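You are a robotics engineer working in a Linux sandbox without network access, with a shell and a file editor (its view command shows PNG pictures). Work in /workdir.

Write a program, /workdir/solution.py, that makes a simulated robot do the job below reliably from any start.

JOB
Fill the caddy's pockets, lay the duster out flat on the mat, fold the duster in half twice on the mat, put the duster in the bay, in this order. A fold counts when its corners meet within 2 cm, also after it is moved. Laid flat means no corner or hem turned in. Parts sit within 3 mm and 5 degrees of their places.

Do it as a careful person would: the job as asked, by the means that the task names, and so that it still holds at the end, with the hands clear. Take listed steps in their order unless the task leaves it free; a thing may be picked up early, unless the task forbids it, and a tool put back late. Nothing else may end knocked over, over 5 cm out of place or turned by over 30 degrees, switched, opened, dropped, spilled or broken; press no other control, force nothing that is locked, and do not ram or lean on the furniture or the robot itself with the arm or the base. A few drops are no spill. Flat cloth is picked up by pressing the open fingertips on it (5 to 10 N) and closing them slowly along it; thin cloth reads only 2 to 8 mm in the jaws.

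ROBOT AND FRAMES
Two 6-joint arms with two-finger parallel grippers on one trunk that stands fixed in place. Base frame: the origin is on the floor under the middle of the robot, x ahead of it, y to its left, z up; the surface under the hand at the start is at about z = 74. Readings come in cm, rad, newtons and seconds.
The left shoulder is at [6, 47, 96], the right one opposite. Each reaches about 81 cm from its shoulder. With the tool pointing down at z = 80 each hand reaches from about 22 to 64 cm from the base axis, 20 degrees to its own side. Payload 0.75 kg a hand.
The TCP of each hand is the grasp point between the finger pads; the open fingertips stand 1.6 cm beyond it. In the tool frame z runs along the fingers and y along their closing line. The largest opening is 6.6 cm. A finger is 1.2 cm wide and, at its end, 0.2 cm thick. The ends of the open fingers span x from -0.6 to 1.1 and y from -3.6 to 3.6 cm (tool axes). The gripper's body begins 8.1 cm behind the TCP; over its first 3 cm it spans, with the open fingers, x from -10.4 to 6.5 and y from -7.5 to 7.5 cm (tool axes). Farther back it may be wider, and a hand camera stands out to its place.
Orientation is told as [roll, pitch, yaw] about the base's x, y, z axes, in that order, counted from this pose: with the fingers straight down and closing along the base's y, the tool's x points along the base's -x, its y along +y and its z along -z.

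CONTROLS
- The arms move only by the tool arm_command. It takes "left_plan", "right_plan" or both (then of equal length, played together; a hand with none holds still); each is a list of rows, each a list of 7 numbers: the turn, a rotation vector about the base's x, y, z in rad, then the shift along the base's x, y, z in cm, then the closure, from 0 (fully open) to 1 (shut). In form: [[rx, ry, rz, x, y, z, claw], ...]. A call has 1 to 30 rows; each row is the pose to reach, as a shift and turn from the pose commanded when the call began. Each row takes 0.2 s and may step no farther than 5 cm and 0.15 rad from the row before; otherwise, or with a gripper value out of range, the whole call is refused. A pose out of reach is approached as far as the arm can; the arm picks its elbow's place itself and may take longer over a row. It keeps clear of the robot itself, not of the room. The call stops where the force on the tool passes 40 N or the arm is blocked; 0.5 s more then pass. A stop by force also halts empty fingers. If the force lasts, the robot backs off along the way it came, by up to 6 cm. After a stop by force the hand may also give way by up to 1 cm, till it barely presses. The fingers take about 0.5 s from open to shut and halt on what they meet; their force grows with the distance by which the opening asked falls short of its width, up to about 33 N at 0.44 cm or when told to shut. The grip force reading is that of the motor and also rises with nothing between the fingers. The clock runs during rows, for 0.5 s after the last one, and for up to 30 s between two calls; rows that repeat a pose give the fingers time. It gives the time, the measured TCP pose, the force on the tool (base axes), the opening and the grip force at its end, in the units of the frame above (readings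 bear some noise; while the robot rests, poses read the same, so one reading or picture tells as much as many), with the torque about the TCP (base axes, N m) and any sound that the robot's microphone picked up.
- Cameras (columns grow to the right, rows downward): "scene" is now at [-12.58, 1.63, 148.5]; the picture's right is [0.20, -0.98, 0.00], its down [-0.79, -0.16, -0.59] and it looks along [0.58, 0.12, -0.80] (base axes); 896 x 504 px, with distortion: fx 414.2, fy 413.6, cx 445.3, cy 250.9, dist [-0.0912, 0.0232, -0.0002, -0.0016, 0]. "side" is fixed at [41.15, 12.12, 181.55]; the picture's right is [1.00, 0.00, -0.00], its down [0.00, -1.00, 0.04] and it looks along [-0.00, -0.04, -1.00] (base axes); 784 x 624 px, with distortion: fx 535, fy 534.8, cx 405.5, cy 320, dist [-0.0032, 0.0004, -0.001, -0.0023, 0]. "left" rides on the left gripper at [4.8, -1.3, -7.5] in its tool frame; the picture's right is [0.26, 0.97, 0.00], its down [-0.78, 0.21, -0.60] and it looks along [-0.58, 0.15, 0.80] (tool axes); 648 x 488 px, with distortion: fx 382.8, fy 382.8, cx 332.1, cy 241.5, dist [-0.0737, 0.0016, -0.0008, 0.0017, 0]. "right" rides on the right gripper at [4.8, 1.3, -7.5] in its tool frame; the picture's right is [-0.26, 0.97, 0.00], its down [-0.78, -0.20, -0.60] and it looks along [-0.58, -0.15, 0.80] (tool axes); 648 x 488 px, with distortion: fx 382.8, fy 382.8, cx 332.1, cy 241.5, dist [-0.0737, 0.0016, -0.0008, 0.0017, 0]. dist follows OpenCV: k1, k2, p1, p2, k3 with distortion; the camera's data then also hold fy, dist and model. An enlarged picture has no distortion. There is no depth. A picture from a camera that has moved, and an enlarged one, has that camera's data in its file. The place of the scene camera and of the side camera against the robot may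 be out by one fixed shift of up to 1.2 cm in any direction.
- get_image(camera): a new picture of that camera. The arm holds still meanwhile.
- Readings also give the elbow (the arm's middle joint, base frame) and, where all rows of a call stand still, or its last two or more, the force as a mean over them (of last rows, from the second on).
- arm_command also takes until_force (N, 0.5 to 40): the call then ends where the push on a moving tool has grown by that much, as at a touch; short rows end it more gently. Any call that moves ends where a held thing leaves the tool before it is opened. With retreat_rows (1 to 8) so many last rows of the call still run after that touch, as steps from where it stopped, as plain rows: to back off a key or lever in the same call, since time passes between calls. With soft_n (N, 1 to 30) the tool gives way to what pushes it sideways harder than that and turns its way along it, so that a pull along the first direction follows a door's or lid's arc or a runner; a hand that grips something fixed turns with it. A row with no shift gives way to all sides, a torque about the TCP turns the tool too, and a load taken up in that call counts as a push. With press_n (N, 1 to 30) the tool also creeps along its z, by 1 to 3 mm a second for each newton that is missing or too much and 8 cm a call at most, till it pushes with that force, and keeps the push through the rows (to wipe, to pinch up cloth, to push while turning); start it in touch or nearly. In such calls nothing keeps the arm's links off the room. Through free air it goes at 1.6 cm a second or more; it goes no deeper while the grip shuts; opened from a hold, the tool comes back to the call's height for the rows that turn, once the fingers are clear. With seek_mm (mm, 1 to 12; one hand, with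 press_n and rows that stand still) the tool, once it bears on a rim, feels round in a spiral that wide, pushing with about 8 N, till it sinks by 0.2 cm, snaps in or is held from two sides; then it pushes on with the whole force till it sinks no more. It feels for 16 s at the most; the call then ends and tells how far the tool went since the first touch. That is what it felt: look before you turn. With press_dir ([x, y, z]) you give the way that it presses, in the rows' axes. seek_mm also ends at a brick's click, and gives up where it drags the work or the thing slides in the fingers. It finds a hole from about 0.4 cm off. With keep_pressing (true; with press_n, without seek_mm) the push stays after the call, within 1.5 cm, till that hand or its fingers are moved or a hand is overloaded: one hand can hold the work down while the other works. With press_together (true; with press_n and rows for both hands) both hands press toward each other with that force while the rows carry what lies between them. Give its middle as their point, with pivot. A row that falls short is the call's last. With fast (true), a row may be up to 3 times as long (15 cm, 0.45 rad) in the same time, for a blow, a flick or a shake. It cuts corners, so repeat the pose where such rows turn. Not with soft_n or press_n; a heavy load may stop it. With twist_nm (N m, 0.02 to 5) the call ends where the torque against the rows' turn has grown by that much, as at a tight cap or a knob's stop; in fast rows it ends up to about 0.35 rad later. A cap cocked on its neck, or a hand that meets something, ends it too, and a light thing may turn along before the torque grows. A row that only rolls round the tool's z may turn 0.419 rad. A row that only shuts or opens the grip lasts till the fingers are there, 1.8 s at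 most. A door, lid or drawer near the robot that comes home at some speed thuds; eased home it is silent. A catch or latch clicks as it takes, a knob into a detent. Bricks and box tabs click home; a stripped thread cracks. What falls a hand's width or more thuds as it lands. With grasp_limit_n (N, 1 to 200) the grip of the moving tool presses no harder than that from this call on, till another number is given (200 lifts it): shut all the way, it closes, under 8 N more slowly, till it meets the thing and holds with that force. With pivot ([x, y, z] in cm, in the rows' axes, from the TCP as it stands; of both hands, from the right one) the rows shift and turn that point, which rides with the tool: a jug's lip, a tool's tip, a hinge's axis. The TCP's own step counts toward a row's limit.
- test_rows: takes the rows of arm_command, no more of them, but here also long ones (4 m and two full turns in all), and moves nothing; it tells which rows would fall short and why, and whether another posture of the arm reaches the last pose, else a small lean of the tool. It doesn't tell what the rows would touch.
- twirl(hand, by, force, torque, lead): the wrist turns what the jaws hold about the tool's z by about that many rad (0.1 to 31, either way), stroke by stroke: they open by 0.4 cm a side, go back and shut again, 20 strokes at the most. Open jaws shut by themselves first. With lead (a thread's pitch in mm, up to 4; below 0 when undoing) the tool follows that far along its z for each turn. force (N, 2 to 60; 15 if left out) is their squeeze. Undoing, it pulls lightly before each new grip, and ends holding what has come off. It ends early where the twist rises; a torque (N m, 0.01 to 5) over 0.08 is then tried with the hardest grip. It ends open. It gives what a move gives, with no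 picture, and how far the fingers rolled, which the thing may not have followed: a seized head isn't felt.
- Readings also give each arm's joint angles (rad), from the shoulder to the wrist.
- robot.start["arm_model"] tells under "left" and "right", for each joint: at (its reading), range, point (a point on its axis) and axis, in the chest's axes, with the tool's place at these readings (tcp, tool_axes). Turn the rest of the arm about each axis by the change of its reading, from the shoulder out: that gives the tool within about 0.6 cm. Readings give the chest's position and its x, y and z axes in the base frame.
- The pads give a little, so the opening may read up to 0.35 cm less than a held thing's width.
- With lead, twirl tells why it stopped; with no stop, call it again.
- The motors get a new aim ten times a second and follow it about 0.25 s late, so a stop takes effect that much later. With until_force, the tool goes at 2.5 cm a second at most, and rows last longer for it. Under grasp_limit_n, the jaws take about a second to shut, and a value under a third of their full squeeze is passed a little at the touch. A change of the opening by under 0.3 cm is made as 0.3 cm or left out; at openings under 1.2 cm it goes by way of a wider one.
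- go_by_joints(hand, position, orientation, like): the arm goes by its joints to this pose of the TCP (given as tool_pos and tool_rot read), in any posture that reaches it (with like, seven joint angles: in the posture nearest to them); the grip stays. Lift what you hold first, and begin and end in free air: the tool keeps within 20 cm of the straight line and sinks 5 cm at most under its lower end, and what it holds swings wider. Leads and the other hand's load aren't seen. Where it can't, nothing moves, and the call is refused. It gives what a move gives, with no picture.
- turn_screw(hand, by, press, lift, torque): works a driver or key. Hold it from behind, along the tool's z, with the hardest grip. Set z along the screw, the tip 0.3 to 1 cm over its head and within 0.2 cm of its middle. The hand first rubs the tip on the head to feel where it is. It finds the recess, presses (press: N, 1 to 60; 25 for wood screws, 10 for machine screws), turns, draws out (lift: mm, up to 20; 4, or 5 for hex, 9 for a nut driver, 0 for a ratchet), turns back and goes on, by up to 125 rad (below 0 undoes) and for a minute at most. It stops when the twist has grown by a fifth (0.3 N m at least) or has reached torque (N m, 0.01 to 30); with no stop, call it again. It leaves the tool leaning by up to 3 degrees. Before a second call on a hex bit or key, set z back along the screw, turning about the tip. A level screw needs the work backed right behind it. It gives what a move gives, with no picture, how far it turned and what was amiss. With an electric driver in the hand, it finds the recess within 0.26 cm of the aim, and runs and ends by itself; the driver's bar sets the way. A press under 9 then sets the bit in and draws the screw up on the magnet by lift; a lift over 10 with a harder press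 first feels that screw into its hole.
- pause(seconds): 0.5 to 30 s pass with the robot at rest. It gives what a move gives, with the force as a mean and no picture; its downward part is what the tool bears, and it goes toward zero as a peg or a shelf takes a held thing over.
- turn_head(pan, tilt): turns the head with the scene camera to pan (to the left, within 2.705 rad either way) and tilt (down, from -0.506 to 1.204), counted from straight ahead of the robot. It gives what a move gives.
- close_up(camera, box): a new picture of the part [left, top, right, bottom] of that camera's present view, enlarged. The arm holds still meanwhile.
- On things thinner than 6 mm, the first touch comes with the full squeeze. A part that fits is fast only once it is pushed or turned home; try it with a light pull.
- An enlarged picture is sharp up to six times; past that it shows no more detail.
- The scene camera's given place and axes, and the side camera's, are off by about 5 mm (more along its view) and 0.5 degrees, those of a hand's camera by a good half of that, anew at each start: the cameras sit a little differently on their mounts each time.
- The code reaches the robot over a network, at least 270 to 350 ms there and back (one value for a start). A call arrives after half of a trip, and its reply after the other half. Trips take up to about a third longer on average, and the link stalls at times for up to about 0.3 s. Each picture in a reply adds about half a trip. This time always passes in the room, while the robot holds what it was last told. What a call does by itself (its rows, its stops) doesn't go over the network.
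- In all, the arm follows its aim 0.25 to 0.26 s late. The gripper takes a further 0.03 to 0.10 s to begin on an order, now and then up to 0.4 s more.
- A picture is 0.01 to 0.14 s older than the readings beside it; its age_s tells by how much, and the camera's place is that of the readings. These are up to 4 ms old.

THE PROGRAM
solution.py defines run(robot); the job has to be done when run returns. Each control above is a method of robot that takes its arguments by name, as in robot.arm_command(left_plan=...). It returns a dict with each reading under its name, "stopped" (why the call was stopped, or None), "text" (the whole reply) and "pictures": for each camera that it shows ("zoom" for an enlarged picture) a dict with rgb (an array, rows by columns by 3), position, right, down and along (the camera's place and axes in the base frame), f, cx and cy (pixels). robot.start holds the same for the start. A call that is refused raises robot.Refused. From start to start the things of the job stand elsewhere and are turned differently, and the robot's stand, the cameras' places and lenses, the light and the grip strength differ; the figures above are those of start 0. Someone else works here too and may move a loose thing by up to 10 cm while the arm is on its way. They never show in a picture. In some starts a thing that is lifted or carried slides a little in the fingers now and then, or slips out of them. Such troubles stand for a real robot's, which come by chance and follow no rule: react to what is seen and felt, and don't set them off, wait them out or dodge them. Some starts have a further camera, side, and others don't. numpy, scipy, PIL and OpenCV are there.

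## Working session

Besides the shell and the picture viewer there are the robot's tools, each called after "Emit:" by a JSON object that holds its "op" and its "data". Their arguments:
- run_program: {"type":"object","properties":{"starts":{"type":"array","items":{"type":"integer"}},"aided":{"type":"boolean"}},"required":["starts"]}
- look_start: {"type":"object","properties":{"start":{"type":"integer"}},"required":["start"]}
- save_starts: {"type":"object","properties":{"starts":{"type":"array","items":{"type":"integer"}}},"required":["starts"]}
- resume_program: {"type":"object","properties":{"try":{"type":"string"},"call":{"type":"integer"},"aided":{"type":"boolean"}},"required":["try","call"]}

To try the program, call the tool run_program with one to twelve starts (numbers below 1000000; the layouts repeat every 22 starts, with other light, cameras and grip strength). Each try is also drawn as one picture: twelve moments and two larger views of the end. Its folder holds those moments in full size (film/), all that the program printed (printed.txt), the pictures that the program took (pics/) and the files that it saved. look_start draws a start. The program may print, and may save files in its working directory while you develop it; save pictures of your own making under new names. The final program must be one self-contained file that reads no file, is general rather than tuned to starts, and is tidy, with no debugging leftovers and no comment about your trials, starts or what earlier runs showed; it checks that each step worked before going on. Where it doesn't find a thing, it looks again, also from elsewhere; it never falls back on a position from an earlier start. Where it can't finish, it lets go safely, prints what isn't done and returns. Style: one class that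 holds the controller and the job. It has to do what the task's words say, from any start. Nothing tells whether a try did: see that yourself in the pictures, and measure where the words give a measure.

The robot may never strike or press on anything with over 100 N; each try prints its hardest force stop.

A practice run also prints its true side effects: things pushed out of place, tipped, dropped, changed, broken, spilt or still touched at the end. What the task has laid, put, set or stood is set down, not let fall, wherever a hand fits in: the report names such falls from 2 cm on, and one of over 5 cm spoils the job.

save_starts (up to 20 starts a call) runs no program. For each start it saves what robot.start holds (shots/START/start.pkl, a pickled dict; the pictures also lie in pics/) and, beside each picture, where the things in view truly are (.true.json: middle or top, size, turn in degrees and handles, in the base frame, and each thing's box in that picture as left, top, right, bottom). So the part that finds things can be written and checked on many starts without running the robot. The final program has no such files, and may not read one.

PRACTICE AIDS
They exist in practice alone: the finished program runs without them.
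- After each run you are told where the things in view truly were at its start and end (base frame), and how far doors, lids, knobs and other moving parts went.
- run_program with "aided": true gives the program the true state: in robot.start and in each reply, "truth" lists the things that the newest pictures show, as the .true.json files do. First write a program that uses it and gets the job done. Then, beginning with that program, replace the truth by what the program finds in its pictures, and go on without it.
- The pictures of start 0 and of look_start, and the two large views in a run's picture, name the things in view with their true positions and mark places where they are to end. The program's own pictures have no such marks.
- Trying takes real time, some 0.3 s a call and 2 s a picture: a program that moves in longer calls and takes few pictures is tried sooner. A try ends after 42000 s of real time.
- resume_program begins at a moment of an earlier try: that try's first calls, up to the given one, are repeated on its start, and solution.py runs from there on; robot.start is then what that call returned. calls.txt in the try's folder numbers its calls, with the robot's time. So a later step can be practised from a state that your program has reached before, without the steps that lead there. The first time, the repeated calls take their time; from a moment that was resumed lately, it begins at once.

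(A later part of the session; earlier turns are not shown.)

```bash
cd /workdir; cat src/f_duster.py
```

```text
    # ------------------------------------------------------------ handling cloth

    def tip(self, hand):
        place, axes = self.pose(hand)
        return place + tip_offset(axes)

    def is_clear(self, place, axes, gap):
        """Whether the gripper keeps off the table, the robot's deck and the back of the bench."""
        points = body(place, axes, gap)
        x, height = points[:, 0], points[:, 2] - TABLE
        base = min(norm(points[:, :2] - arm.shoulder[:2]).min() for arm in self.arms.values())
        return not (np.any(height[16:] < 0.7) or np.any((x < 18.3) & (height < 9.5)) or base < 11.8
                    or np.any((x > self.mat.centre[0] + 22 + 0.3 * height) & (height < 28)))

    def stance(self, hand, spot, yaw, lean=0.0, gap=4.5, roll=0.0):
        """A pose with the fingertips at the spot, leaning as near to the given angle as can be."""
        for tried in sorted(np.arange(-0.5, 0.78, 0.06), key=lambda angle: abs(angle - lean)):
            pose = tip_pose(spot, turn(np.r_[roll * toward(yaw), 0]) @ tool_axes(yaw, tried))
            if (reaches(self.arms[hand], *pose) and self.is_clear(*pose, gap)
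                    and clearance(body(*pose, gap), self.blocks()) > 1.0):
                return pose
        return None

    def reaching(self, hand, spot, height, yaw, lean=0.0):
        """A pose with the fingertips at the spot: tilted and turned away from the shoulder as far as needed."""
        spot = at_height(spot, height)
        out = unit((spot - self.arms[hand].shoulder)[:2])
        twist = wrap(heading(out) - yaw)
        for short in np.arange(0, 30, 1.5):
            for tilt, share in sorted(product(np.arange(0, 1.2, 0.04), (0, 0.1, 0.25)), key=lambda c: c[0] + 3 * c[1]):
                axes = turn(tilt * np.r_[-across(out), 0]) @ tool_axes(yaw + share * twist, lean)
                pose = tip_pose(spot - np.r_[short * out, 0], axes)
                if reaches(self.arms[hand], *pose) and self.is_clear(*pose, 0.0):
                    return pose
        return self.goal(hand)

    def carry(self, paths, speed=14.0, **options):
        """Lead the fingertips through waypoints (spot, height, yaw, lean)."""
        return self.travel({hand: [self.reaching(hand, *point) for point in path] for hand, path in paths.items()},
                           speed=speed, **options)

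    def lay_down(self, paths, speed=14.0):
        """Carry the fingertips down through waypoints, making up on the way for how high they really are."""
        for points in zip(*paths.values()):
            poses = {hand: self.reaching(hand, *point) for hand, point in zip(paths, points)}
            self.travel({hand: [(place + (self.goal(hand)[0] - self.pose(hand)[0]) * UP, axes)]
                         for hand, (place, axes) in poses.items()}, speed=speed)

    def correct(self, poses, deeper=0.0):
        """Add what the tools lack of these poses to their command."""
        paths = {}
        for hand, (place, axes) in poses.items():
            now, goal = self.pose(hand), self.goal(hand)
            paths[hand] = [(goal[0] + place - now[0] - deeper * UP, axes @ now[1].T @ goal[1])]
        self.travel(paths, speed=6, rest=1)

    def come_down(self, poses, gap, clear=8.0):
        """Bring open fingers over these poses, and gently down into them."""
        paths = {}
        for hand, (place, axes) in poses.items():
            start = self.goal(hand)[0]
            paths[hand] = [(np.r_[start[:2], max(start[2], place[2] + clear)],), (place + clear * UP, axes, gap),
                           (place + 1.5 * UP,)]
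        self.travel(paths, rest=1)
        self.correct(poses, -0.6)
        self.correct(poses)

    def gather(self, hands, slide=np.zeros(3), **options):
        """Shut the fingers slowly along the cloth."""
        paths = {}
        for hand in hands:
            place, gap = self.goal(hand)[0], self.gap[hand]
            steps = [gap] * (4 if options else 1) + list(np.arange(gap - 0.65, 1.6, -0.65)) + [1.3, 0.55, 0.0]
            paths[hand] = [(place + slide * (1 - step / gap), None, step) for step in steps]
        self.travel(paths, **options)

    def holds_cloth(self, hand):
        return self.opening(hand) > 0.08

    def take_up(self, hands):
        """Raise a pinch a little, and grip anew where the fingers have jammed short of full force."""
        low = {hand: self.pose(hand)[0] for hand in hands}
        self.travel({hand: [(self.goal(hand)[0] + 2.8 * UP,)] for hand in hands}, speed=8, rest=1)
        for hand in hands:
            self.aim[hand][0][2] = self.reading(hand)[0][2] + 0.7
        for _ in range(3):
            weak = [hand for hand in hands if self.holds_cloth(hand) and self.state[hand + "_grasp_force"] < 12]
            if not weak:
                break
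            self.travel({hand: [(low[hand] + 0.3 * UP,), (), (None, None, 1.3), (None, None, 0.0), self.goal(hand)]
                         for hand in weak}, rest=1)

    def pinch(self, poses, gap=4.5, inward=None):
        """Press the open fingertips on the cloth and pinch it up. True if every hand has it.

        A hand that comes up empty tries again, a little nearer to the inward point if one is given.
        """
        empty = dict(poses)
        for _ in range(3):
            self.come_down(empty, gap)
            self.gather(empty, press_n=4, press_dir=[0, 0, -1])
            self.take_up(empty)
            empty = {hand: (place if inward is None else place + np.r_[1.2 * unit(inward - place[:2]), 0], axes)
                     for hand, (place, axes) in empty.items() if not self.holds_cloth(hand)}
            if not empty:
                break
        return all(map(self.holds_cloth, poses))

    def straddle(self, hand, pose, gap):
        """Shut the fingers on what stands up between them, without pressing on the cloth below."""
        self.come_down({hand: pose}, gap, 5.0)
        self.gather([hand])
        self.take_up([hand])

    def smooth_out(self, hands, sweep):
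        """Set a pinch down and open the fingers along the cloth, so that it lies flat again."""
        self.correct({hand: (self.pose(hand)[0] + (TABLE + 0.15 - self.tip(hand)[2]) * UP, self.pose(hand)[1])
                      for hand in hands}, 0.3)
        self.travel({hand: [(self.goal(hand)[0] + np.r_[sweep, 0], None, 4.5)] for hand in hands}, rows=4, rest=1)
        self.park(*hands)

    def let_go(self, hands, sweep=np.zeros(2)):
        """Open the fingers and draw them out of the cloth."""
        paths = {}
        for hand in hands:
            place = self.goal(hand)[0]
            paths[hand] = [(None, None, 2.2), (place + np.r_[sweep, 0.5], None, 3.2), (place + np.r_[1.3 * sweep, 7],)]
        self.travel(paths, speed=8)
        self.park(*hands)

    # ------------------------------------------------------------ opening the duster

    def see_duster(self):
        """The duster's outline from an enlarged picture, looking round for it if need be."""
        bench, region = square(self.mat.centre, [25, 62]), square(self.work_centre(False), [25, 30])
        for _ in range(3):
            duster = find_duster(self.scene(at_height(region, 0.0)), bench)
            if duster and duster.whole:
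                return duster
            duster = find_duster(self.scene(), bench)
            if duster:
                region = square(duster.centre, 27)
        return duster

    def work_centre(self, on_mat=True):
        """The place for the open duster that both arms reach best: wholly on the mat, or anywhere near it."""
        room = np.full(2, MAT_HALF - CLOTH / 2 - 1.5) if on_mat else np.array([5.5, 14.0])
        return np.clip([43.5, 0.0], self.mat.centre - room, self.mat.centre + room)

    def pinch_near(self, hand, duster, tip, yaw, lean, within):
        """The best pinch at an outline's tip with both fingertips well on the cloth, and its cost."""
        offsets = np.mgrid[-7:7.1:0.35, -7:7.1:0.35].reshape(2, -1).T
        middles = tip.spot + offsets[depth_in(duster.outline, tip.spot + offsets) > 1.2]
        parallax = np.clip(4 * tip.rough - 0.6, 0, 1.5) * unit(tip.spot - duster.view.place[:2])
        options = []
        for change in np.linspace(-within, within, 13):
            ends = square([0, 0], [1.05, 2.25], yaw + change)
            depth = depth_in(duster.outline, middles + np.vstack([ends, ends + parallax])[:, None]).min(0)
            costs = norm(middles - tip.spot) + 6 * np.maximum(0.7 - depth, 0)
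            if len(costs):
                options.append((costs.min() + 1.2 * abs(change), middles[costs.argmin()], yaw + change))
        for cost, middle, facing in sorted(options, key=lambda option: option[0]):
            pose = self.stance(hand, at_height(middle, 0.3), facing, lean)
            if pose:
                return Bag(pose=pose, cost=cost, yaw=facing)
        return None

    def pinch_pair(self, duster, tips):
        """Pinches for both hands at two tips of the outline, facing one another, or None."""
        line = np.pi / 2 + wrap(heading(tips[LEFT].spot - tips[RIGHT].spot) - np.pi / 2)
        if abs(line - np.pi / 2) > 1.9:
            return None
        for lean in (0.3, 0.7):
            grips = {hand: self.pinch_near(hand, duster, tips[hand], line - np.pi * (hand == LEFT), lean, 1.5)
                     for hand in SIDE}
            if not all(grips.values()):
                return None
            if cdist(*(body(*grip.pose, 4.5) for grip in grips.values())).min() > 3:
                return grips
        return None

    def best_pair(self, duster, tips, whim):
        """The best two-handed pass that the arms can make, or None. With some whim it isn't always the same."""
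        pairs = [(pair_merit(duster, a, b) + whim * self.dice.random(), a, b)
                 for a, b in permutations(tips, 2) if norm(a.spot - b.spot) > 14]
        best = None
        for merit, a, b in sorted(pairs, key=lambda pair: -pair[0])[:24]:
            grips = self.pinch_pair(duster, {LEFT: a, RIGHT: b}) if best is None or merit > best.merit else None
            if grips:
                merit -= 0.02 * sum(max(grip.cost - 3.5, 0) for grip in grips.values())
                if best is None or merit > best.merit:
                    best = Bag(merit=merit, grips=grips, way=np.sign((duster.centre - a.spot) @ across(a.spot - b.spot)))
        return best

    def best_single(self, duster, tips):
        """The tip that is most likely a corner, as a hand and its pinch."""
        for tip in sorted(tips, key=lambda tip: -tip.odds - 0.02 * norm(tip.spot - duster.centre)):
            for hand in SIDE:
                grip = self.pinch_near(hand, duster, tip, heading(tip.spot - self.arms[hand].shoulder[:2]), 0.0, 1.5)
                if grip:
                    return hand, grip
        return None

    def apart(self, lines):
        """Waypoints for both hands at the ends of level lines (centre, width, height, and heading if not along y)."""
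        paths = {hand: [] for hand in SIDE}
        for (centre, width, height, *line), hand in product(lines, SIDE):
            line, lean = line[0] if line else np.pi / 2, float(np.interp(width, [12, 22], [0.75, 0.3]))
            paths[hand].append((centre + SIDE[hand] * width / 2 * toward(line), height, line - np.pi * (hand == LEFT), lean))
        return paths

    def hand_span(self):
        return float(norm(self.tip(LEFT) - self.tip(RIGHT)))

    def hang_between(self, centre, width, height, **options):
        """Lift what both hands hold, and swing it square to the robot."""
        left, right = self.tip(LEFT)[:2], self.tip(RIGHT)[:2]
        start, twist = (left + right) / 2, wrap(heading(left - right) - np.pi / 2)
        self.carry(self.apart([(start + part ** 2 * (centre - start), width, part * height,
                                np.pi / 2 + twist * (1 - part ** 2)) for part in np.linspace(0.25, 1, 4)]), **options)

    def pull_taut(self, centre, width, height):
        """Draw the hands apart till the cloth holds them back."""
        while width < 42 and width - self.hand_span() < 1.7 and all(map(self.holds_cloth, SIDE)):
            width += 2.0
            self.carry(self.apart([(centre, width, height)]), rest=1)
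        return self.hand_span() + 0.8

    def spread(self, way, on_mat):
        """Hang the duster between both hands and lay it down, moving this way along x."""
        centre, width, way = self.work_centre(False), self.hand_span() + 0.8, np.array([way, 0])
        self.hang_between(centre - 8 * way, width, 30.0)
        width = self.pull_taut(centre - 8 * way, width, 30.0)
        end, top = self.work_centre(on_mat) + (CLOTH / 2 - 4.8) * way, 27.0 if on_mat else 29.0
        end[1] = max(end[1], self.mat.centre[1] - 27 + width / 2)
        self.carry(self.apart([(end - (top + 3) * way, width, top)]), rest=3)
        self.lay_down(self.apart([(end - back * way, width, height) for back, height in ((16, 14), (4, 3.2), (0, 1.0))]))
        self.smooth_out(SIDE, 2.6 * way)
        self.laid = [end + [0, side * width / 2] for side in (1, -1)]

    def trail(self, duster, hand, grip):
        """Hang the duster from one pinch, so that it untwists, and trail it across the bench."""
        if not self.pinch({hand: grip.pose}, inward=duster.centre):
            self.park(hand)
            return
        start, end = self.work_centre(False) + {LEFT: [[1, -16], [-6, 22]], RIGHT: [[11, 14], [-10, -12]]}[hand]
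        yaw = heading(start - self.arms[hand].shoulder[:2])
        self.carry({hand: [(self.tip(hand), 15.0, grip.yaw), ((self.tip(hand)[:2] + start) / 2, 36.0, yaw),
                           (start, 36.0, yaw)]}, speed=16)
        self.lay_down({hand: [(start + part * (end - start), height, yaw)
                              for part, height in ((0.5, 19.0), (0.9, 4.5), (1.0, 1.5))]})
        self.smooth_out([hand], 1.5 * unit(end - start))
        self.laid = [end, end]

    def turn_out(self, duster, shape, corner):
        """Grip a corner that stands up by its faces and turn the duster over, which bends it straight."""
        out = toward(shape.yaw + (corner + 0.5) * np.pi / 2)
        spot = square(shape.centre, shape.size / 2, shape.yaw)[corner] - 2.3 * out
        hems = [(hand, other, Bag(spot=shape.corners[(corner + step) % 4], rough=0.0))
                for hand, other in permutations(SIDE) for step in (1, -1)]
        for hand, other, mate in sorted(hems, key=lambda hem: SIDE[hem[0]] * (hem[2].spot - spot)[1])[:3]:
            facing = heading(mate.spot - spot)
            pose = self.stance(hand, at_height(spot, 0.75), facing + wrap(heading(across(out)) - facing, np.pi), 0.3, 5.5)
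            grip = self.pinch_near(other, duster, mate, facing + np.pi, 0.3, 0.5)
            if pose and grip:
                self.straddle(hand, pose, 5.5)
                self.pinch({other: grip.pose}, inward=duster.centre)
                self.spread(np.sign(SIDE[hand] * (shape.centre - spot) @ across(mate.spot - spot)), False)
                return True
        return False

    def open_further(self, duster, shape, stuck):
        """One pass toward a flat duster: between both hands if they can take it, else from one."""
        corner, tips = turned_in(shape), outline_tips(duster, self.laid)
        self.handled["turned in"] += corner is not None
        if corner is not None and self.handled["turned in"] % 3 != 1 and self.turn_out(duster, shape, corner):
            return
        afresh = self.laid is None or (stuck % 4 == 3 and duster.area < 0.7 * CLOTH ** 2)
        plan = None if afresh else self.best_pair(duster, tips, 0.1 * min(stuck, 3))
        single = None if plan else self.best_single(duster, tips)
        if single:
            self.trail(duster, *single)
        elif plan and not self.pinch({hand: grip.pose for hand, grip in plan.grips.items()}, inward=duster.centre):
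            self.smooth_out(SIDE, [0, 0])
        elif plan:
            self.spread(plan.way if corner is None else -plan.way, corner is None and duster.area > 0.8 * CLOTH ** 2)

    def lay_flat(self):
        """Open the duster pass by pass till it lies flat on the mat. The pinches for its first fold, or None."""
        largest, stuck = 0.0, 0
        while self.handled["passes"] < MOST_PASSES:
            self.handled["passes"] += 1
            duster = self.see_duster()
            if duster is None:
                return None
            shape = fit_rectangle(duster.outline)
            poses = self.first_fold_pinches(shape)
            if poses:
                return poses
            largest, stuck = (duster.area, 0) if duster.area > largest + 20 else (largest, stuck + 1)
            self.open_further(duster, shape, stuck)
        return None

    # ------------------------------------------------------------ folding

    def is_on_mat(self, shape):
        return bool(np.abs((shape.corners - self.mat.centre) @ about_z(self.mat.yaw)[:2, :2]).max() < MAT_HALF + 0.3)

    def first_fold_pinches(self, shape):
        """Pinches at both ends of the flat duster's middle line, or None if it doesn't lie right."""
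        if not (has_shape(shape, CLOTH, CLOTH, 1.0) and self.is_on_mat(shape) and abs(shape.yaw) < 0.35):
            return None
        far_left, near_left, near_right, far_right = shape.corners
        ends = {}
        for hand, far, near in ((LEFT, far_left, near_left), (RIGHT, far_right, near_right)):
            slack = np.clip(CLOTH - 0.2 - norm(far - near), 0, 1) * np.sign(self.laid[0][0] - shape.centre[0])
            ends[hand] = (far + near) / 2 + (0.2 + slack / 2) * unit(far - near)
        line = heading(ends[LEFT] - ends[RIGHT])
        poses = {hand: self.stance(hand, at_height(ends[hand] - 2.2 * SIDE[hand] * toward(line), 0.3),
                                   line - np.pi * (hand == LEFT), 0.3) for hand in SIDE}
        return poses if all(poses.values()) else None

    def fold_lengthwise(self, poses):
        """Hang the duster from its middle line and lay it down with the crease toward the robot."""
        if not self.pinch(poses):
            self.smooth_out(SIDE, [0, 0])
            return
        width = self.hand_span() + 0.8
        end = np.array([np.clip(42, *(self.mat.centre[0] + np.array([-8, 8]))) - 6.0, self.work_centre()[1]])
        self.hang_between(end + [16, 0], width, 15.5, speed=10, rest=3)
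        self.lay_down(self.apart([(end + [back, 0], width, height) for back, height in ((12, 12), (2, 3), (0, 1))]), 10)
        self.let_go(SIDE, np.array([-3.0, 0]))
        self.laid = [end + [0, side * width / 2] for side in (1, -1)]

    def fold_across(self, shape):
        """Fold the strip in half toward the caddy.

        A pinch takes only the upper layer, except at the crease. So a ridge is raised there first;
        it runs across both layers, and the fingers then close on it at the strip's middle.
        """
        hand = LEFT if shape.centre[1] > 5 else RIGHT
        out = toward(shape.yaw)
        middle = shape.centre + 0.4 * across(out)
        crease = self.stance(hand, at_height(middle - (shape.size[0] / 2 - 1.7) * out, 0.3), shape.yaw, gap=6.5)
        ridge = self.stance(hand, at_height(middle, 0.45), shape.yaw)
        if not (crease and ridge and self.pinch({hand: crease}, 6.5)):
            self.park(hand)
            return
        self.travel({hand: [(crease[0] + 4 * UP,), (crease[0] + 0.3 * UP,), (None, None, 2.0), (crease[0] + 6 * UP,)]}, speed=7)
        self.straddle(hand, ridge, 4.5)
        if self.opening(hand) < 0.34:
            self.smooth_out([hand], [0, 0])
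            return
        end = np.array([middle[0], self.work_centre()[1] - 12])
        self.carry({hand: [(middle, 11.0, shape.yaw), (end + [0, 15], 15.5, 0.0)]}, speed=10, rest=3)
        self.lay_down({hand: [(end + [0, back], height, 0.0) for back, height in ((11, 12), (2, 3.5), (0, 1.2))]}, 10)
        self.let_go([hand], np.array([0, -3.0]))
        self.laid = [end + [side * CLOTH / 4, 0] for side in (1, -1)]

    def see_shape(self):
        duster = self.see_duster()
        return duster and fit_rectangle(duster.outline)

    def fold_twice(self):
        """Lay the duster flat and fold it, beginning anew where a fold goes wrong. The packet's shape, or None."""
        for poses in iter(self.lay_flat, None):
            self.fold_lengthwise(poses)
            shape = self.see_shape()
            for _ in range(3):
                if not (shape and is_strip(shape) and self.is_on_mat(shape)):
                    break
                self.fold_across(shape)
                shape = self.see_shape()
                if shape and is_packet(shape) and self.is_on_mat(shape):
                    return shape
        return None

    # ------------------------------------------------------------ stowing

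    def bay_centre(self):
        return placed(self.caddy, [BAY_MIDDLE, 0, 0])[:2]

    def scoop(self, shape):
        """Grip all layers of the packet at its last crease: one finger slides under it as the two close."""
        inward = across(toward(shape.yaw))
        spot = shape.centre - (shape.size[1] / 2 - 1.45) * inward - 0.4 * toward(shape.yaw)
        pose = self.stance(RIGHT, at_height(spot, 0.25), shape.yaw, roll=0.11)
        if pose is None:
            return False
        self.come_down({RIGHT: pose}, 4.5)
        self.correct({RIGHT: pose}, 0.5)
        self.gather([RIGHT], np.r_[2.25 * inward, 0])
        self.take_up([RIGHT])
        if self.opening(RIGHT) < 0.34:
            self.smooth_out([RIGHT], [0, 0])
            return False
        return True

    def lay_in_bay(self, shape):
        """Lead the packet low over the bench, so that its layers keep together, and into the bay."""
        bay, yaw, start = self.bay_centre(), heading(self.caddy[1][:, 0]), self.tip(RIGHT)[:2]
        left = across(toward(yaw))
        self.carry({RIGHT: [(start + [0.2 * (bay[0] - start[0]), -3], 4.0, shape.yaw),
                            ([bay[0], max(start[1] - 12, bay[1] + 20)], 6.0, yaw),
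                            (bay + 16 * left, 7.0, yaw), (bay + 5 * left, 7.0, yaw)]}, speed=10)
        self.lay_down({RIGHT: [(bay - 2 * left, 5.0, yaw), (bay - 5.5 * left, 2.0, yaw)]}, 8)
        self.let_go([RIGHT], -left)

    def is_stowed(self):
        """Whether the hand's camera shows the folded duster lying within the bay."""
        bay, yaw = self.bay_centre(), heading(self.caddy[1][:, 0])
        self.move(RIGHT, *self.viewpoint(RIGHT, bay), FULL_GAP, speed=22, rest=3)
        duster = find_duster(self.glance(RIGHT), square(bay + toward(yaw), BAY_HALF + 2, yaw), FLOOR + 0.8)
        self.park(RIGHT)
        if duster is None:
            return False
        shape = fit_rectangle(duster.outline)
        over = (np.abs((duster.outline - bay) @ about_z(yaw)[:2, :2]) - BAY_HALF).max()
        self.note(f"BAY {shape.centre - bay} {shape.size} {shape.blunt} {shape.stray:.2f} over {over:.2f}")
        return over < 0.5 and has_shape(shape, CLOTH / 2, CLOTH / 2, 2.0)

    def stow(self, shape):
        """Put the packet in the bay, taking it up again while it stays folded. True once it lies there."""
        for _ in range(4):
            if self.locate_caddy() and self.scoop(shape):
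                self.lay_in_bay(shape)
                if self.is_stowed():
                    return True
            shape = self.see_shape()
            if not (shape and is_packet(shape)):
                break
        return False

    # ------------------------------------------------------------ the whole job

    def prepare(self):
        """Level the scene camera and calibrate both arms on the mat."""
        self.park(LEFT, RIGHT)
        if not self.find_table():
            return False
        for hand in (RIGHT, LEFT):
            calibrated = self.calibrate(hand)
            self.park(hand)
            if not calibrated:
                return False
        return True

    def work(self):
        """Do the steps in their order, and tell what is left undone."""
        if not self.prepare():
            return ["all of the job: the mat wasn't seen well enough"]
        undone_steps = [] if self.fill_caddy() else ["filling the caddy's pockets"]
        if self.caddy is None:
            return ["all of the job: the caddy wasn't found"]
        for packet in iter(self.fold_twice, None):
            if self.stow(packet):
                return undone_steps
        return undone_steps + ["laying the duster flat, folding it and putting it in the bay"]
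```

```bash
cd /workdir; cat dev/x4.py; cat dev/x3.py
```

```text
from x3 import *
def level(v): return np.r_[v,0.]
class X4(X3):
    limit=3700; flip=False; empties=0
    # ---- poses for held cloth
    def tilted(s,hand,spot,base):
        out=unit((spot-s.arms[hand].shoulder)[:2])
        for short in np.arange(0,30,1.5):
            for tilt,slew in sorted(product(np.arange(0,.9,.04),(0,.08,.16,.24,.32)),key=lambda c:c[0]+1.5*c[1]):
                pose=tip_pose(spot-level(short*out),about_z(SIDE[hand]*slew)@turn(tilt*level(-across(out)))@base)
                if reaches(s.arms[hand],*pose,twist=2.7) and s.is_clear(*pose,0.):
                    if tilt>.2 or short or slew: s.note('    tilted',hand,tilt,slew,short)
                    return pose
        s.note('    NOPOSE',hand,spot); return s.goal(hand)
    def held_axes(s,hand,line,roll):
        g=s.grips[hand]; return turn(-roll*level(toward(line)))@turn(getattr(g,'splay',0)*level(across(toward(line))))@tool_axes(line+g.turn,g.lean)
    def lowest(s,line,roll):
        return max([1.]+[1.3-body(*tip_pose(np.zeros(3),s.held_axes(h,line,roll)),2.)[16:,2].min() for h in s.grips if roll>.3])
    def held(s,centre,height,line,roll=0.):
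        height=max(height,s.lowest(line,roll))
        return {h:s.tilted(h,at_height(centre+g.along*toward(line),height),s.held_axes(h,line,roll)) for h,g in s.grips.items()}
    def lead(s,frames,speed=10,**o):
        P=[s.held(*f) for f in frames]; return s.travel({h:[p[h] for p in P] for h in s.grips},speed=speed,**o)
    def lower(s,frames,speed=10):
        for f in frames:
            s.travel({h:[(p+(s.goal(h)[0]-s.pose(h)[0])*UP,R)] for h,(p,R) in s.held(*f).items()},speed=speed)
    def lay(s,end,line,roll,run=19):
        way=across(toward(line))
        s.lower([(end-b*run/19*way,z,line,roll*k) for b,z,k in((14,11.8,.3),(8,9.5,.45),(2,4.5,1),(0,3.2,1),(0,1.,1))[:4 if s.lowest(line,roll)>3 else 5]])
        s.note('  laid',*[f"{h[0]} {s.tip(h)} z={s.pose(h)[1][:,2]} o={s.opening(h)}" for h in s.grips])
    def unhand(s,line,roll):
        way=across(toward(line))
        if roll<.3: return s.release(list(s.grips),way,'h')
        back=level(np.sin(roll)*way)+np.cos(roll)*UP
        s.travel({h:[(None,None,1.6),(s.goal(h)[0]+3.8*back,),(s.goal(h)[0]+4*back+5*UP,)] for h in s.grips},speed=8); s.park(*s.grips)
    def snap(s,c,r=15,z=2.): s.scene(box(c,r,z))
    # ---- measuring
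    def err4(s,tag,tail):
        C=s.corners(); b=s.bottom; F=np.stack([level(tail),level(across(tail)),UP],1); o=C[s.far[b]]
        s.note('ERR',tag,'max %.1f'%norm(C[:,None]-C[None]).max(),'top %.1f'%(s.truth['duster']['top_z']-74),'| in-bot',(C[s.near[b]]-o)@F,'| in-top',(C[s.near[1-b]]-o)@F,'| top',(C[s.far[1-b]]-o)@F)
    # ---- flat
    def ear(s,q):
        if s.laid is None or q.skew>.3: return None
        away=cdist(q.corners,np.linspace(*s.laid,20)).min(1)>15; k=int((q.blunt*away).argmax())
        full=any(away[n%4] and abs(q.sides[min(n,k)%4]-CLOTH)<1.2 for n in(k-1,k+1))
        return k if away[k] and full and q.sides.min()>22 and 1.25<q.blunt[k]<3.2 and q.bow<1.6 else None
    def bend_back(s,q,k):
        K=q.corners; inward=unit(unit(K[k-1]-K[k])+unit(K[(k+1)%4]-K[k])); b=q.blunt[k]; C=s.corners(); c=C[norm(C[:,:2]-K[k]).argmin()]
        s.note('EAR b %.1f'%b,'true s %.1f side %.1f z %.1f'%((c[:2]-K[k])@inward,(c[:2]-K[k])@across(inward),c[2]-74)); spot=K[k]+1.9*inward; opts=[]
        for h,side in product(SIDE,(1,-1)):
            yaw=heading(side*across(inward)); pose=s.stance(h,at_height(spot,.35),yaw,0.,5.); rel=abs(wrap(yaw-heading(spot-s.arms[h].shoulder[:2])))
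            if pose and rel<2.2: opts.append((rel+3*abs(pose[1][2,0])+.05*norm(spot+12*inward-s.arms[h].shoulder[:2]),h,yaw,pose))
        if not opts: s.note('no ear pose'); return False
        _,h,yaw,pose=min(opts,key=lambda o:o[0]); s.come_down({h:pose},5.,5.); s.glance(h); s.gather([h]); s.take_up([h])
        if not s.holds_cloth(h): s.park(h); s.empties+=1; return False
        at=lambda t,z:s.tilted(h,at_height(spot+t*inward,z),pose[1])
        s.travel({h:[at(2,6),at(8,6),at(12,2)]},speed=12); s.steer(h,at(13,.7),speed=6); s.snap(spot+6*inward,12)
        s.travel({h:[at(9,5),at(3,4.5),at(-.5,2)]},speed=12); s.steer(h,at(-.5,.8),speed=6); s.let_go([h],-1.5*inward); return True
    def step(s,duster,q):
        k=s.ear(q); s.flip=False
        if k is not None and s.ironed<2:
            s.ironed+=1; n=s.empties
            if s.bend_back(q,k): return
            if s.empties>n: s.ironed=2; return
        s.flip=k is not None and s.empties>=2; s.ironed=0
        if s.flip: s.note('FLIP'); s.empties=0
        s.open_further(duster,None,s.stuck)
    def open_further(s,duster,shape,stuck):
        tips=outline_tips(duster,s.laid); s.hem=None
        plan=None if s.laid is None or (stuck%4==3 and duster.area<.7*CLOTH**2) else s.best_pair(duster,tips,.1*min(stuck,3))
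        if not plan: return s.trail(duster,*s.best_single(duster,tips))
        s.v='0'
        if s.hem:
            v=s.lands[s.handled['fin']%len(s.lands)]; s.handled['fin']+=1
            poses={h:s.stance(h,at_height(e.corner+{'K':2.7,'M':3.3}[v]*e.along+.9*e.inward,.3),heading(SIDE[h]*across(e.along)),0.,4.2) for h,e in zip(SIDE,s.hem)}
            if all(poses.values()):
                s.v=v; s.slides={h:level(2.*e.along) for h,e in zip(SIDE,s.hem)}
                s.come_down(poses,4.2); s.gather2(poses,press_n=4,press_dir=[0,0,-1]); s.take_up(poses)
                if all(map(s.holds_cloth,SIDE)): s.flat_hands=True; s.spread(plan.way,True); s.flat_hands=False
                else: s.note('MISSED'); s.smooth_out(SIDE,[0,0])
                return
        if not s.pinch({h:g.pose for h,g in plan.grips.items()},inward=duster.centre): return s.smooth_out(SIDE,[0,0])
        s.spread(plan.way,bool(s.hem))
    def spread(s,way,on_mat):
        v=s.v; way=-way if s.flip else way; s.note('SPREAD',way,on_mat,v)
        centre,width,way=s.work_centre(),s.hand_span()+.8,np.array([way,0])
        s.hang_between(centre-8*way,width,30.); width=s.pull_taut(centre-8*way,width,30.)
        end=centre+(CLOTH/2-(4.8 if v=='0' else 1.2))*way
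        s.carry(s.apart([(end-31*way,width,28.)]),rest=3)
        pts=((16,14,0),(4,3.2,0),(0,1.,0)) if v=='0' else ((17,15,0),(5,5,0),(0,1.,0)) if v=='K' else ((17,15,0),(5,5,0),(0,1.,2.4))
        s.lay_down(s.apart([(end-b*way,width-w,h) for b,h,w in pts]))
        if v=='0': s.smooth_out(SIDE,2.6*way)
        else:
            s.correct({h:(s.pose(h)[0]+(TABLE+.15-s.tip(h)[2])*UP,s.pose(h)[1]) for h in SIDE},.3)
            s.travel({h:[(s.goal(h)[0]+level(.8*way+[0,2.*SIDE[h]]),None,4.5)] for h in SIDE},rows=4,rest=1)
            if v=='M': s.travel({h:[(s.goal(h)[0]+level([0,1.5*SIDE[h]]),)] for h in SIDE},speed=6,rest=1)
            s.park(*SIDE)
        s.laid=[end+[0,side*width/2] for side in(1,-1)]
    # ---- fold 1
    def fold_lengthwise(s,poses):
        rolls=s.f1[s.handled['f1']%len(s.f1)]; s.handled['f1']+=1; s.note('FOLD1',rolls); C0=s.corners()
        o=np.argsort(-C0[:,0]); s.far=sorted(o[:2],key=lambda k:-C0[k,1]); s.near=sorted(o[2:],key=lambda k:-C0[k,1])
        if not s.pinch(poses): s.smooth_out(SIDE,[0,0]); return
        width=s.hand_span()+.8; mid=(s.tip(L)+s.tip(R_))[:2]/2; line=np.pi/2
        s.grips={h:Bag(along=SIDE[h]*width/2,turn=-np.pi*(h==L),lean=.2) for h in SIDE}
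        end=np.array([38. if max(rolls)>1 else 36.,np.clip(9*np.sign(s.mat.centre[1]),s.mat.centre[1]-3.5,s.mat.centre[1]+3.5)])
        s.lead([(mid,8,heading(s.tip(L)-s.tip(R_))),(mid,14,line)])
        for i,roll in enumerate(rolls):
            if i: s.lead([(end+[4,0],10,line,.4*rolls[i-1])])
            s.lead([(end+[19,0],15.5,line,.25*roll)],rest=3); s.lay(end,line,roll); s.snap(end+[7,0],19); s.err1('held1 %.2f'%roll)
        s.unhand(line,roll); s.laid=[end+[0,side*width/2] for side in(1,-1)]
    def nudge(s,kind):
        C=s.corners(); poses={}; drags={}; s.note('NUDGE',kind)
        for h,a,b in zip(SIDE,s.far,s.near):
            drags[h]=(C[b]-C[a])*[1,1,0]+[-.3,0,0]; spot=np.array([min(C[a,0],C[b,0])-kind,SIDE[h]*(min(SIDE[h]*C[[a,b],1])-2.)])
            poses[h]=s.stance(h,at_height(spot,.6),heading(spot-s.arms[h].shoulder[:2]),.1,1.)
        if not all(poses.values()): s.note('no nudge'); return
        s.come_down(poses,1.); p={h:s.tip(h) for h in SIDE}
        s.travel({h:[(),(),(),(s.goal(h)[0]+drags[h]+.5*unit(drags[h]),)] for h in SIDE},speed=3,rest=2,press_n=1.5,press_dir=[0,0,-1])
        s.note('  dragged',*[s.tip(h)-p[h] for h in SIDE]); s.snap(C.mean(0),19); s.err1('nudging'); s.park(*SIDE)
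    # ---- fold 2
    def cross_pinches(s,shape,kind,lift):
        out=toward(shape.yaw); far,near=(L,R_) if shape.centre[1]>0 else (R_,L)
        a=shape.centre-(shape.size[0]/2-.6)*out; short=14.65-np.sqrt(14.65**2-lift**2)
        b=shape.centre+(shape.size[0]/2-(1.3 if kind=='S' else 1.7+short))*out
        for dy,la,lb in product((0,.15,.3),(.62,.75),(.1,) if kind=='S' else(0.,-.12,-.24)):
            A=s.stance(near,at_height(a,.3),shape.yaw-SIDE[near]*dy,la,6.5)
            B=s.stance(far,at_height(b,.25),shape.yaw-SIDE[far]*np.pi/2,lb,4.5,-.11*SIDE[far]) if kind=='S' else s.stance(far,at_height(b,.3 if kind=='P' else .5),shape.yaw,lb,6.5)
            if A and B and min(cdist(body(A[0]+dz*UP,A[1],6.5),body(*B,6.5)).min() for dz in np.linspace(lift-8,lift+1,7))>2.:
                return Bag(near=near,far=far,A=A,B=B,width=norm(b-a)+short,line=shape.yaw+np.pi*(far==R_),out=out)
    def fold_across(s,shape):
        kind,lift,rolls=s.f2[s.handled['f2']%len(s.f2)]; s.handled['f2']+=1; s.note('FOLD2',kind,lift,rolls); rolls=(0,.75) if kind=='S' else rolls
        p=s.cross_pinches(shape,kind,lift)
        if not p: s.note('no cross pose'); return False
        near,far=p.near,p.far; s.bottom=0 if far==L else 1
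        s.travel({far:[(p.B[0]+[2,20*SIDE[far],9],p.B[1],6.5)]})
        if not s.pinch({near:p.A},6.5,shape.centre): s.park(L,R_); return False
        if kind=='S':
            s.come_down({far:p.B},4.5); s.correct({far:p.B},.5); s.gather([far],level(-2.25*p.out))
        else:
            s.steer(near,(p.A[0]+lift*UP,p.A[1]),speed=8); s.glance(far); s.snap(shape.centre,17); C=s.corners()
            s.note('  tent lower %.1f upper %.1f'%(norm(np.diff(C[s.near],axis=0))[0],norm(np.diff(C[s.far],axis=0))[0]),'hem x',C[:,0]-s.tip(near)[0])
            s.come_down({far:p.B},6.5); s.glance(far); s.gather([far],**(dict(press_n=3,press_dir=[0,0,-1]) if kind=='P' else {}))
        s.take_up([far]); s.glance(far)
        if not s.holds_cloth(far): s.smooth_out(SIDE,[0,0]); return False
        s.grips={}
        for h,(_,R) in((near,p.A),(far,p.B)):
            s.grips[h]=Bag(along=SIDE[h]*(p.width+1.)/2,turn=heading(-across(R[:2,1]))-p.line,lean=np.arcsin(-R[2,0]))
        mid=(s.tip(L)+s.tip(R_))[:2]/2; line=np.pi/2; end=np.array([39.,np.clip(7.,s.mat.centre[1]-9,s.mat.centre[1]+9)]); top=end+[19,0]
        s.lead([(mid,9,p.line),(mid,15.5,p.line)],rest=1); s.snap(mid,15,8); s.err4('hang',np.array([0,-SIDE[far]])); s.note('  span %.1f of %.1f'%(s.hand_span(),p.width))
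        s.grips[near].lean=.42; s.grips[near].turn=-np.pi*(near==L)
        if kind=='S': s.grips[far].splay=.25*SIDE[far]
        else: s.grips[far].lean=min(s.grips[far].lean,-.15)
        P=s.held(top,15.5,line); s.note('  gap',cdist(body(*P[L],0.),body(*P[R_],0.)).min())
        s.lead([(mid+k**2*(top-mid),15.5,p.line+k*(line-p.line),.25*k*rolls[0]) for k in(.25,.5,.75)],speed=14)
        for i,roll in enumerate(rolls):
            if i: s.lead([(end+[4,0],10,line,.4*rolls[i-1])])
            s.lead([(top,15.5,line,.25*roll)],rest=3); s.lay(end,line,roll); s.snap(end+[7,0]); s.err4('held2 %.2f'%roll,np.array([1,0]))
            if s.spread_of()>8: break
        s.unhand(line,roll); s.laid=[end+[0,side*CLOTH/4] for side in(1,-1)]; return True
    # ---- stow
    def stow_test(s,shape):
        kind,rolls=s.st[s.handled['st']%len(s.st)]; s.handled['st']+=1; s.note('STOW',kind,rolls); h=R_
        yaw=shape.yaw-(0 if kind=='side' else np.pi/2); inward=across(toward(yaw)); half=shape.size[int(kind=='side')]/2
        pose=s.stance(h,at_height(shape.centre-(half-1.45)*inward,.25),yaw,roll=.11)
        if not pose: s.note('no scoop pose'); return
        s.come_down({h:pose},4.5); s.correct({h:pose},.5); s.gather([h],level(2.25*inward)); s.take_up([h])
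        tail=toward(shape.yaw); s.snap(shape.centre); s.err4('scooped',tail)
        if not s.holds_cloth(h): return s.park(h)
        s.grips={h:Bag(along=0.,turn=np.pi,lean=np.arcsin(-pose[1][2,0]))}; p=s.tip(h)[:2]; line=yaw+np.pi
        end=np.array([p[0]+(4 if kind!='arc' else 1),max(p[1]-24,s.mat.centre[1]-20)])
        if kind=='side': s.lead([(p+[0,-3],4,line),(end+[0,7],7,np.pi)])
        elif kind=='arc': s.lead([(p+[-2,-2],4,line+.2),(p+[-3,-7],6,line+.8),(end+[-1,7],7,np.pi-.1)])
        else: s.lead([(p+[2,0],9,line),(p+[4,0],15.5,line+.4),(end+[0,19],15.5,np.pi)],rest=2)
        if kind!='side': tail=np.array([0,1.])
        s.grips[h].lean=0.
        if kind=='hang': s.lay(end,np.pi,rolls[0])
        else: s.lower([(end+[0,3.5],5,np.pi,rolls[0]),(end,1.5,np.pi,rolls[0])],8)
        s.snap(end+[0,7]); s.err4('held3 %.2f'%rolls[0],tail)
        for roll in rolls[1:]:
            s.lower([(end+[0,1],6,np.pi,roll),(end+[0,-2],1.5,np.pi,roll)],8); s.snap(end+[0,5]); s.err4('held3 %.2f'%roll,tail)
        s.unhand(np.pi,rolls[-1]); s.laid=[end+[side*CLOTH/4,0] for side in(1,-1)]; s.see_shape(); s.err4('moved',tail)
    def cycle(s):
        while not s.late():
            duster=s.see_duster(); q=fit_quad(duster.outline); poses=s.flat_pinches(q)
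            if not poses:
                s.largest,s.stuck=(duster.area,0) if duster.area>s.largest+20 else (s.largest,s.stuck+1)
                s.step(duster,q); continue
            s.largest=s.stuck=s.empties=s.ironed=0
            s.fold_lengthwise(poses); shape=s.see_shape(); E=s.err1('fold1')
            if .7<max(map(norm,E))<4.5:
                s.nudge(s.nudges[s.handled['nu']%2]); s.handled['nu']+=1; shape=s.see_shape(); E=s.err1('nudged')
            if max(map(norm,E))>3.2 or not s.fold_across(shape): continue
            shape=s.see_shape(); s.err4('fold2',np.array([1,0]))
            if s.spread_of()<5 and shape.size.max()<19: s.stow_test(shape)
        s.see_duster()
T5,T8,P5,S0=('T',5),('T',8),('P',5),('S',0)
RA,RB,RC=(0,1.1),(.8,1.1),(1.1,.8)
V={7:(T8,P5),9:(T5,T8),10:(T8,P5),11:(P5,T8),13:(S0,T5),14:(T5,S0),16:(T8,T5),19:(P5,S0),6:(T8,S0),8:(P5,T5),12:(S0,T8),15:(T5,P5)}
def config(j,n):
    i=list(V).index(n); j.lands=['KM','MK'][i%2]; j.f1=[[(1.1,),(.85,)],[(.85,),(1.1,)],[(0,1.1),(.85,)]][i%3]; j.plan={}; j.largest=j.stuck=0
    j.f2=[(*v,[RA,RB,RC][(i+k)%3]) for k,v in enumerate(V[n])]; j.nudges=[[2.5,5],[5,2.5]][i//2%2]
    j.st=[[('arc',(0,.8)),('side',(0,.8)),('hang',(.8,))][(i//2+k)%3] for k in range(3)]
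def main(j):
    config(j,start_no()); setup(j); j.cycle()
from x2 import *
def fit_quad(outline):
    "four straight sides through the middles of the outline's sides"
    r=fit_rectangle(outline); box=square(r.centre,r.size/2,r.yaw); lines=[]
    for a,b in zip(box,np.roll(box,-1,0)):
        u=unit(b-a); t=(outline-a)@u/norm(b-a); d=(outline-a)@across(u); m=(abs(t-.5)<.34)&(abs(d)<4)
        if m.sum()<8: lines.append((a,u)); continue
        k=least_squares(lambda k:k[0]+k[1]*t[m]-d[m],[0.,0.],loss='soft_l1',f_scale=.15).x
        p,q=a+k[0]*across(u),b+(k[0]+k[1])*across(u); lines.append((p,unit(q-p)))
    K=np.array([c+u*np.linalg.solve(np.stack([u,-v],1),e-c)[0] for (c,u),(e,v) in zip(lines[-1:]+lines[:-1],lines)])
    off=np.array([(outline-c)@across(u) for c,u in lines]).min(0); D=cdist(K,outline)
    S=np.roll(K,-1,0)-K
    return Bag(centre=K.mean(0),yaw=r.yaw,size=r.size,corners=K,blunt=D.min(1),sides=norm(S),stray=float(abs(off).max()),
               bow=float(abs(off[D.min(0)>6]).max()) if (D.min(0)>6).any() else 9.,skew=float(abs(np.sum(unit(S)*unit(np.roll(S,1,0)),1)).max()))
class X3(X2):
    limit=4000; flipped=0; ironed=0
    def see_duster(s):
        d=super().see_duster(); q=fit_quad(d.outline); s.note('  quad',q.sides,q.blunt,'stray %.2f bow %.2f skew %.2f'%(q.stray,q.bow,q.skew)); return d
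    def flat_pinches(s,q):
        if not(abs(q.sides-CLOTH).max()<1.1 and q.blunt.max()<1.15 and q.stray<1.15 and q.skew<.15 and abs(q.yaw)<.35): return None
        a,b,c,d=q.corners; ends={L:(a+b)/2,R_:(c+d)/2}; line=heading(ends[L]-ends[R_])
        poses={h:s.stance(h,at_height(ends[h]-2.2*SIDE[h]*toward(line),.3),line-np.pi*(h==L),.3) for h in SIDE}
        return poses if all(poses.values()) else None
    def ear(s,q):
        if s.laid is None or q.sides.min()<22 or q.skew>.3: return None
        away=cdist(q.corners,np.linspace(*s.laid,20)).min(1)>15; k=int((q.blunt*away).argmax())
        return k if away[k] and 1.15<q.blunt[k]<4.2 and q.bow<1.6 else None
    def iron(s,q,k):
        K=q.corners; inward=unit(unit(K[k-1]-K[k])+unit(K[(k+1)%4]-K[k])); b=q.blunt[k]; C=s.corners(); c=C[norm(C[:,:2]-K[k]).argmin()]
        kind=s.irons[s.handled['iron']%len(s.irons)]; s.handled['iron']+=1; roll,low={'a':(.45,.6),'b':(.65,.5),'c':(.3,.7)}[kind]
        s.note('IRON',kind,'b %.1f'%b,'true s %.1f side %.1f z %.1f'%((c[:2]-K[k])@inward,(c[:2]-K[k])@across(inward),c[2]-74))
        path=[(2*b+1.8,low),(b+.5,low+.1),(b-.5*b,.6*b),(.3*b,0.),(.3*b-.8,0.),(.3*b-.8,4.)]
        for roll,lean in product((roll,.3,.15),(0,.2,.4,.6)):
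            for h,side in product(SIDE,(1,-1)):
                yaw=heading(side*across(inward)); axes=turn(np.r_[roll*across(inward),0])@tool_axes(yaw,lean)
                if axes[:2,2]@inward>0: raise ValueError
                y=axes[:,1]*np.sign(axes[:2,1]@inward)
                P=[tip_pose(at_height(K[k]+t*inward,z)-2.5*y,axes) for t,z in path]
                if abs(wrap(yaw-heading(K[k]-s.arms[h].shoulder[:2])))<1.9 and all(reaches(s.arms[h],*p) for p in P) and s.is_clear(*P[0],5.) and s.is_clear(P[3][0]+.3*UP,axes,5.):
                    s.come_down({h:P[0]},5.); s.glance(h); lack=s.goal(h)[0]-P[0][0]
                    for i,p in enumerate(P[1:]):
                        s.travel({h:[(p[0]+lack-(.4 if i in(2,3) else 0)*UP,)]},speed=4); s.note('   ',h,s.pose(h)[0]-p[0])
                        if i<3: s.glance(h)
                    s.park(h); return True
        s.note('no iron pose')
    def step(s,duster,q):
        k=s.ear(q); C=s.corners()
        if k is not None:
            z=C[norm(C[:,:2]-q.corners[k]).argmin(),2]-74
            if (z>.55 or s.flipped) and s.ironed<2:
                s.ironed+=1; s.iron(q,k); return
        s.flip=k is not None and not s.ironed; s.ironed=0; s.flipped=s.flip
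        if s.flip: s.note('FLIP')
        s.open_further(duster,None,s.stuck)
    def spread(s,way,on_mat):
        if s.flip: way=-way
        super().spread(way,on_mat)
    def hang_and_lay(s,hand,yaw,tilt,land):
        end=np.array([s.tip(hand)[0]+1,s.mat.centre[1]-(9 if hand==R_ else 5)]); tilt*=hand==R_ or .5; dx=.3*(land=='x')
        pts=((21,12.5,.3),(8,9,.7),(1.5,3.5,1),(0,1.2,1))
        s.carry({hand:[(s.tip(hand),11.,yaw),(end+[-24*dx,24],16.5,0.)]},speed=10,rest=3); s.scene(box(s.tip(hand),14,6.)); s.err2('hang2')
        s.lay_down({hand:[(end+[-b*dx,b],h,0.,0.,tilt*k) for b,h,k in pts[:2]]},10); s.scene(box(s.tip(hand),14,4.))
        s.lay_down({hand:[(end+[-b*dx,b],h,0.,0.,tilt*k) for b,h,k in pts[2:]]},10); s.note('  down',s.tip(hand),s.pose(hand)[1][:,2])
        s.release([hand],np.array([0,-1.]),'h'); s.laid=[end+[side*CLOTH/4,0] for side in(1,-1)]
    def fold_across(s,shape):
        walk,lift,tilt,land=s.f2[s.handled['f2']%len(s.f2)]; s.handled['f2']+=1; s.note('FOLD2',walk,lift,tilt,land)
        hand=L if shape.centre[1]>3 else R_; out=toward(shape.yaw); edge=shape.centre-shape.size[0]/2*out
        crease=s.stance(hand,at_height(edge+.9*out,.3),shape.yaw,gap=6.5)
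        if not(crease and s.pinch({hand:crease},6.5,shape.centre)): s.park(hand); return
        s.travel({hand:[(crease[0]+4*UP,),(crease[0]+.6*UP,)]},speed=7)
        for i,t in enumerate(walk):
            pose=s.stance(hand,at_height(edge+t*out,.55),shape.yaw)
            s.travel({hand:[(None,None,5.),(s.goal(hand)[0]+.5*UP,),(pose[0]+.6*UP,pose[1])]},speed=7,rest=1); s.correct({hand:pose}); s.glance(hand)
            s.gather([hand]); s.note('  step',t,'o',s.opening(hand),s.tip(hand))
            if i<len(walk)-1 and lift: s.travel({hand:[(pose[0]+lift*UP,),(pose[0]+.3*UP,)]},speed=7)
        s.take_up([hand]); s.glance(hand)
        if not s.holds_cloth(hand): s.park(hand); return
        s.hang_and_lay(hand,shape.yaw,tilt,land)
    def redo(s,shape,k):
        t,tilt,land=s.redos[k%len(s.redos)]; s.note('REDO',t,tilt,land)
        hand=L if shape.centre[1]>9 else R_; inward=across(toward(shape.yaw))
        pose=s.stance(hand,at_height(shape.centre-(shape.size[1]/2-1.45)*inward+t*toward(shape.yaw),.25),shape.yaw,roll=.11)
        if not pose: return s.note('no pose')
        s.come_down({hand:pose},4.5); s.correct({hand:pose},.5); s.gather([hand],np.r_[2.25*inward,0]); s.take_up([hand])
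        s.hang_and_lay(hand,shape.yaw,tilt,land)
    def spread_of(s): C=s.corners(); return norm(C[:,None]-C[None]).max()
    def cycle(s):
        while not s.late():
            duster=s.see_duster(); q=fit_quad(duster.outline); poses=s.flat_pinches(q)
            if not poses:
                s.largest,s.stuck=(duster.area,0) if duster.area>s.largest+20 else (s.largest,s.stuck+1)
                s.step(duster,q); continue
            s.largest=s.stuck=s.flipped=s.ironed=0
            s.fold_lengthwise(poses); shape=s.see_shape(); E=s.err1('fold1')
            if max(map(norm,E))>2.8: continue
            s.fold_across(shape); shape=s.see_shape(); s.err2('fold2')
            for k in range(2):
                if s.spread_of()<7 and shape.size.max()<19 and not s.late():
                    s.redo(shape,k); shape=s.see_shape(); s.err2('redo')
        s.see_duster()
A,B,C_=((4.5,8,11.5),0,0,'x'),((5.5,11),3,0,'x'),((4.5,8,11.5),2.5,0,'y')
T=lambda v:(v[0],v[1],.7,v[3])
V={7:[A,B],9:[T(A),B],10:[T(B),C_],11:[T(C_),A],13:[A,T(B)],14:[T(B),A],16:[C_,T(A)],19:[B,T(C_)],6:[B,C_],8:[C_,A],12:[A,C_],15:[B,A]}
def main(j):
    n=start_no(); j.lands='KJ'; j.f1=['vh']; j.f2=V[n]; j.plan={}; j.largest=j.stuck=0; j.irons=['abc','bca','cab'][n%3]
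    j.redos=[[(4.,.7,'x'),(4.,0,'x')],[(4.,0,'y'),(2.,.7,'y')]][n%2]
    setup(j); j.cycle()
```

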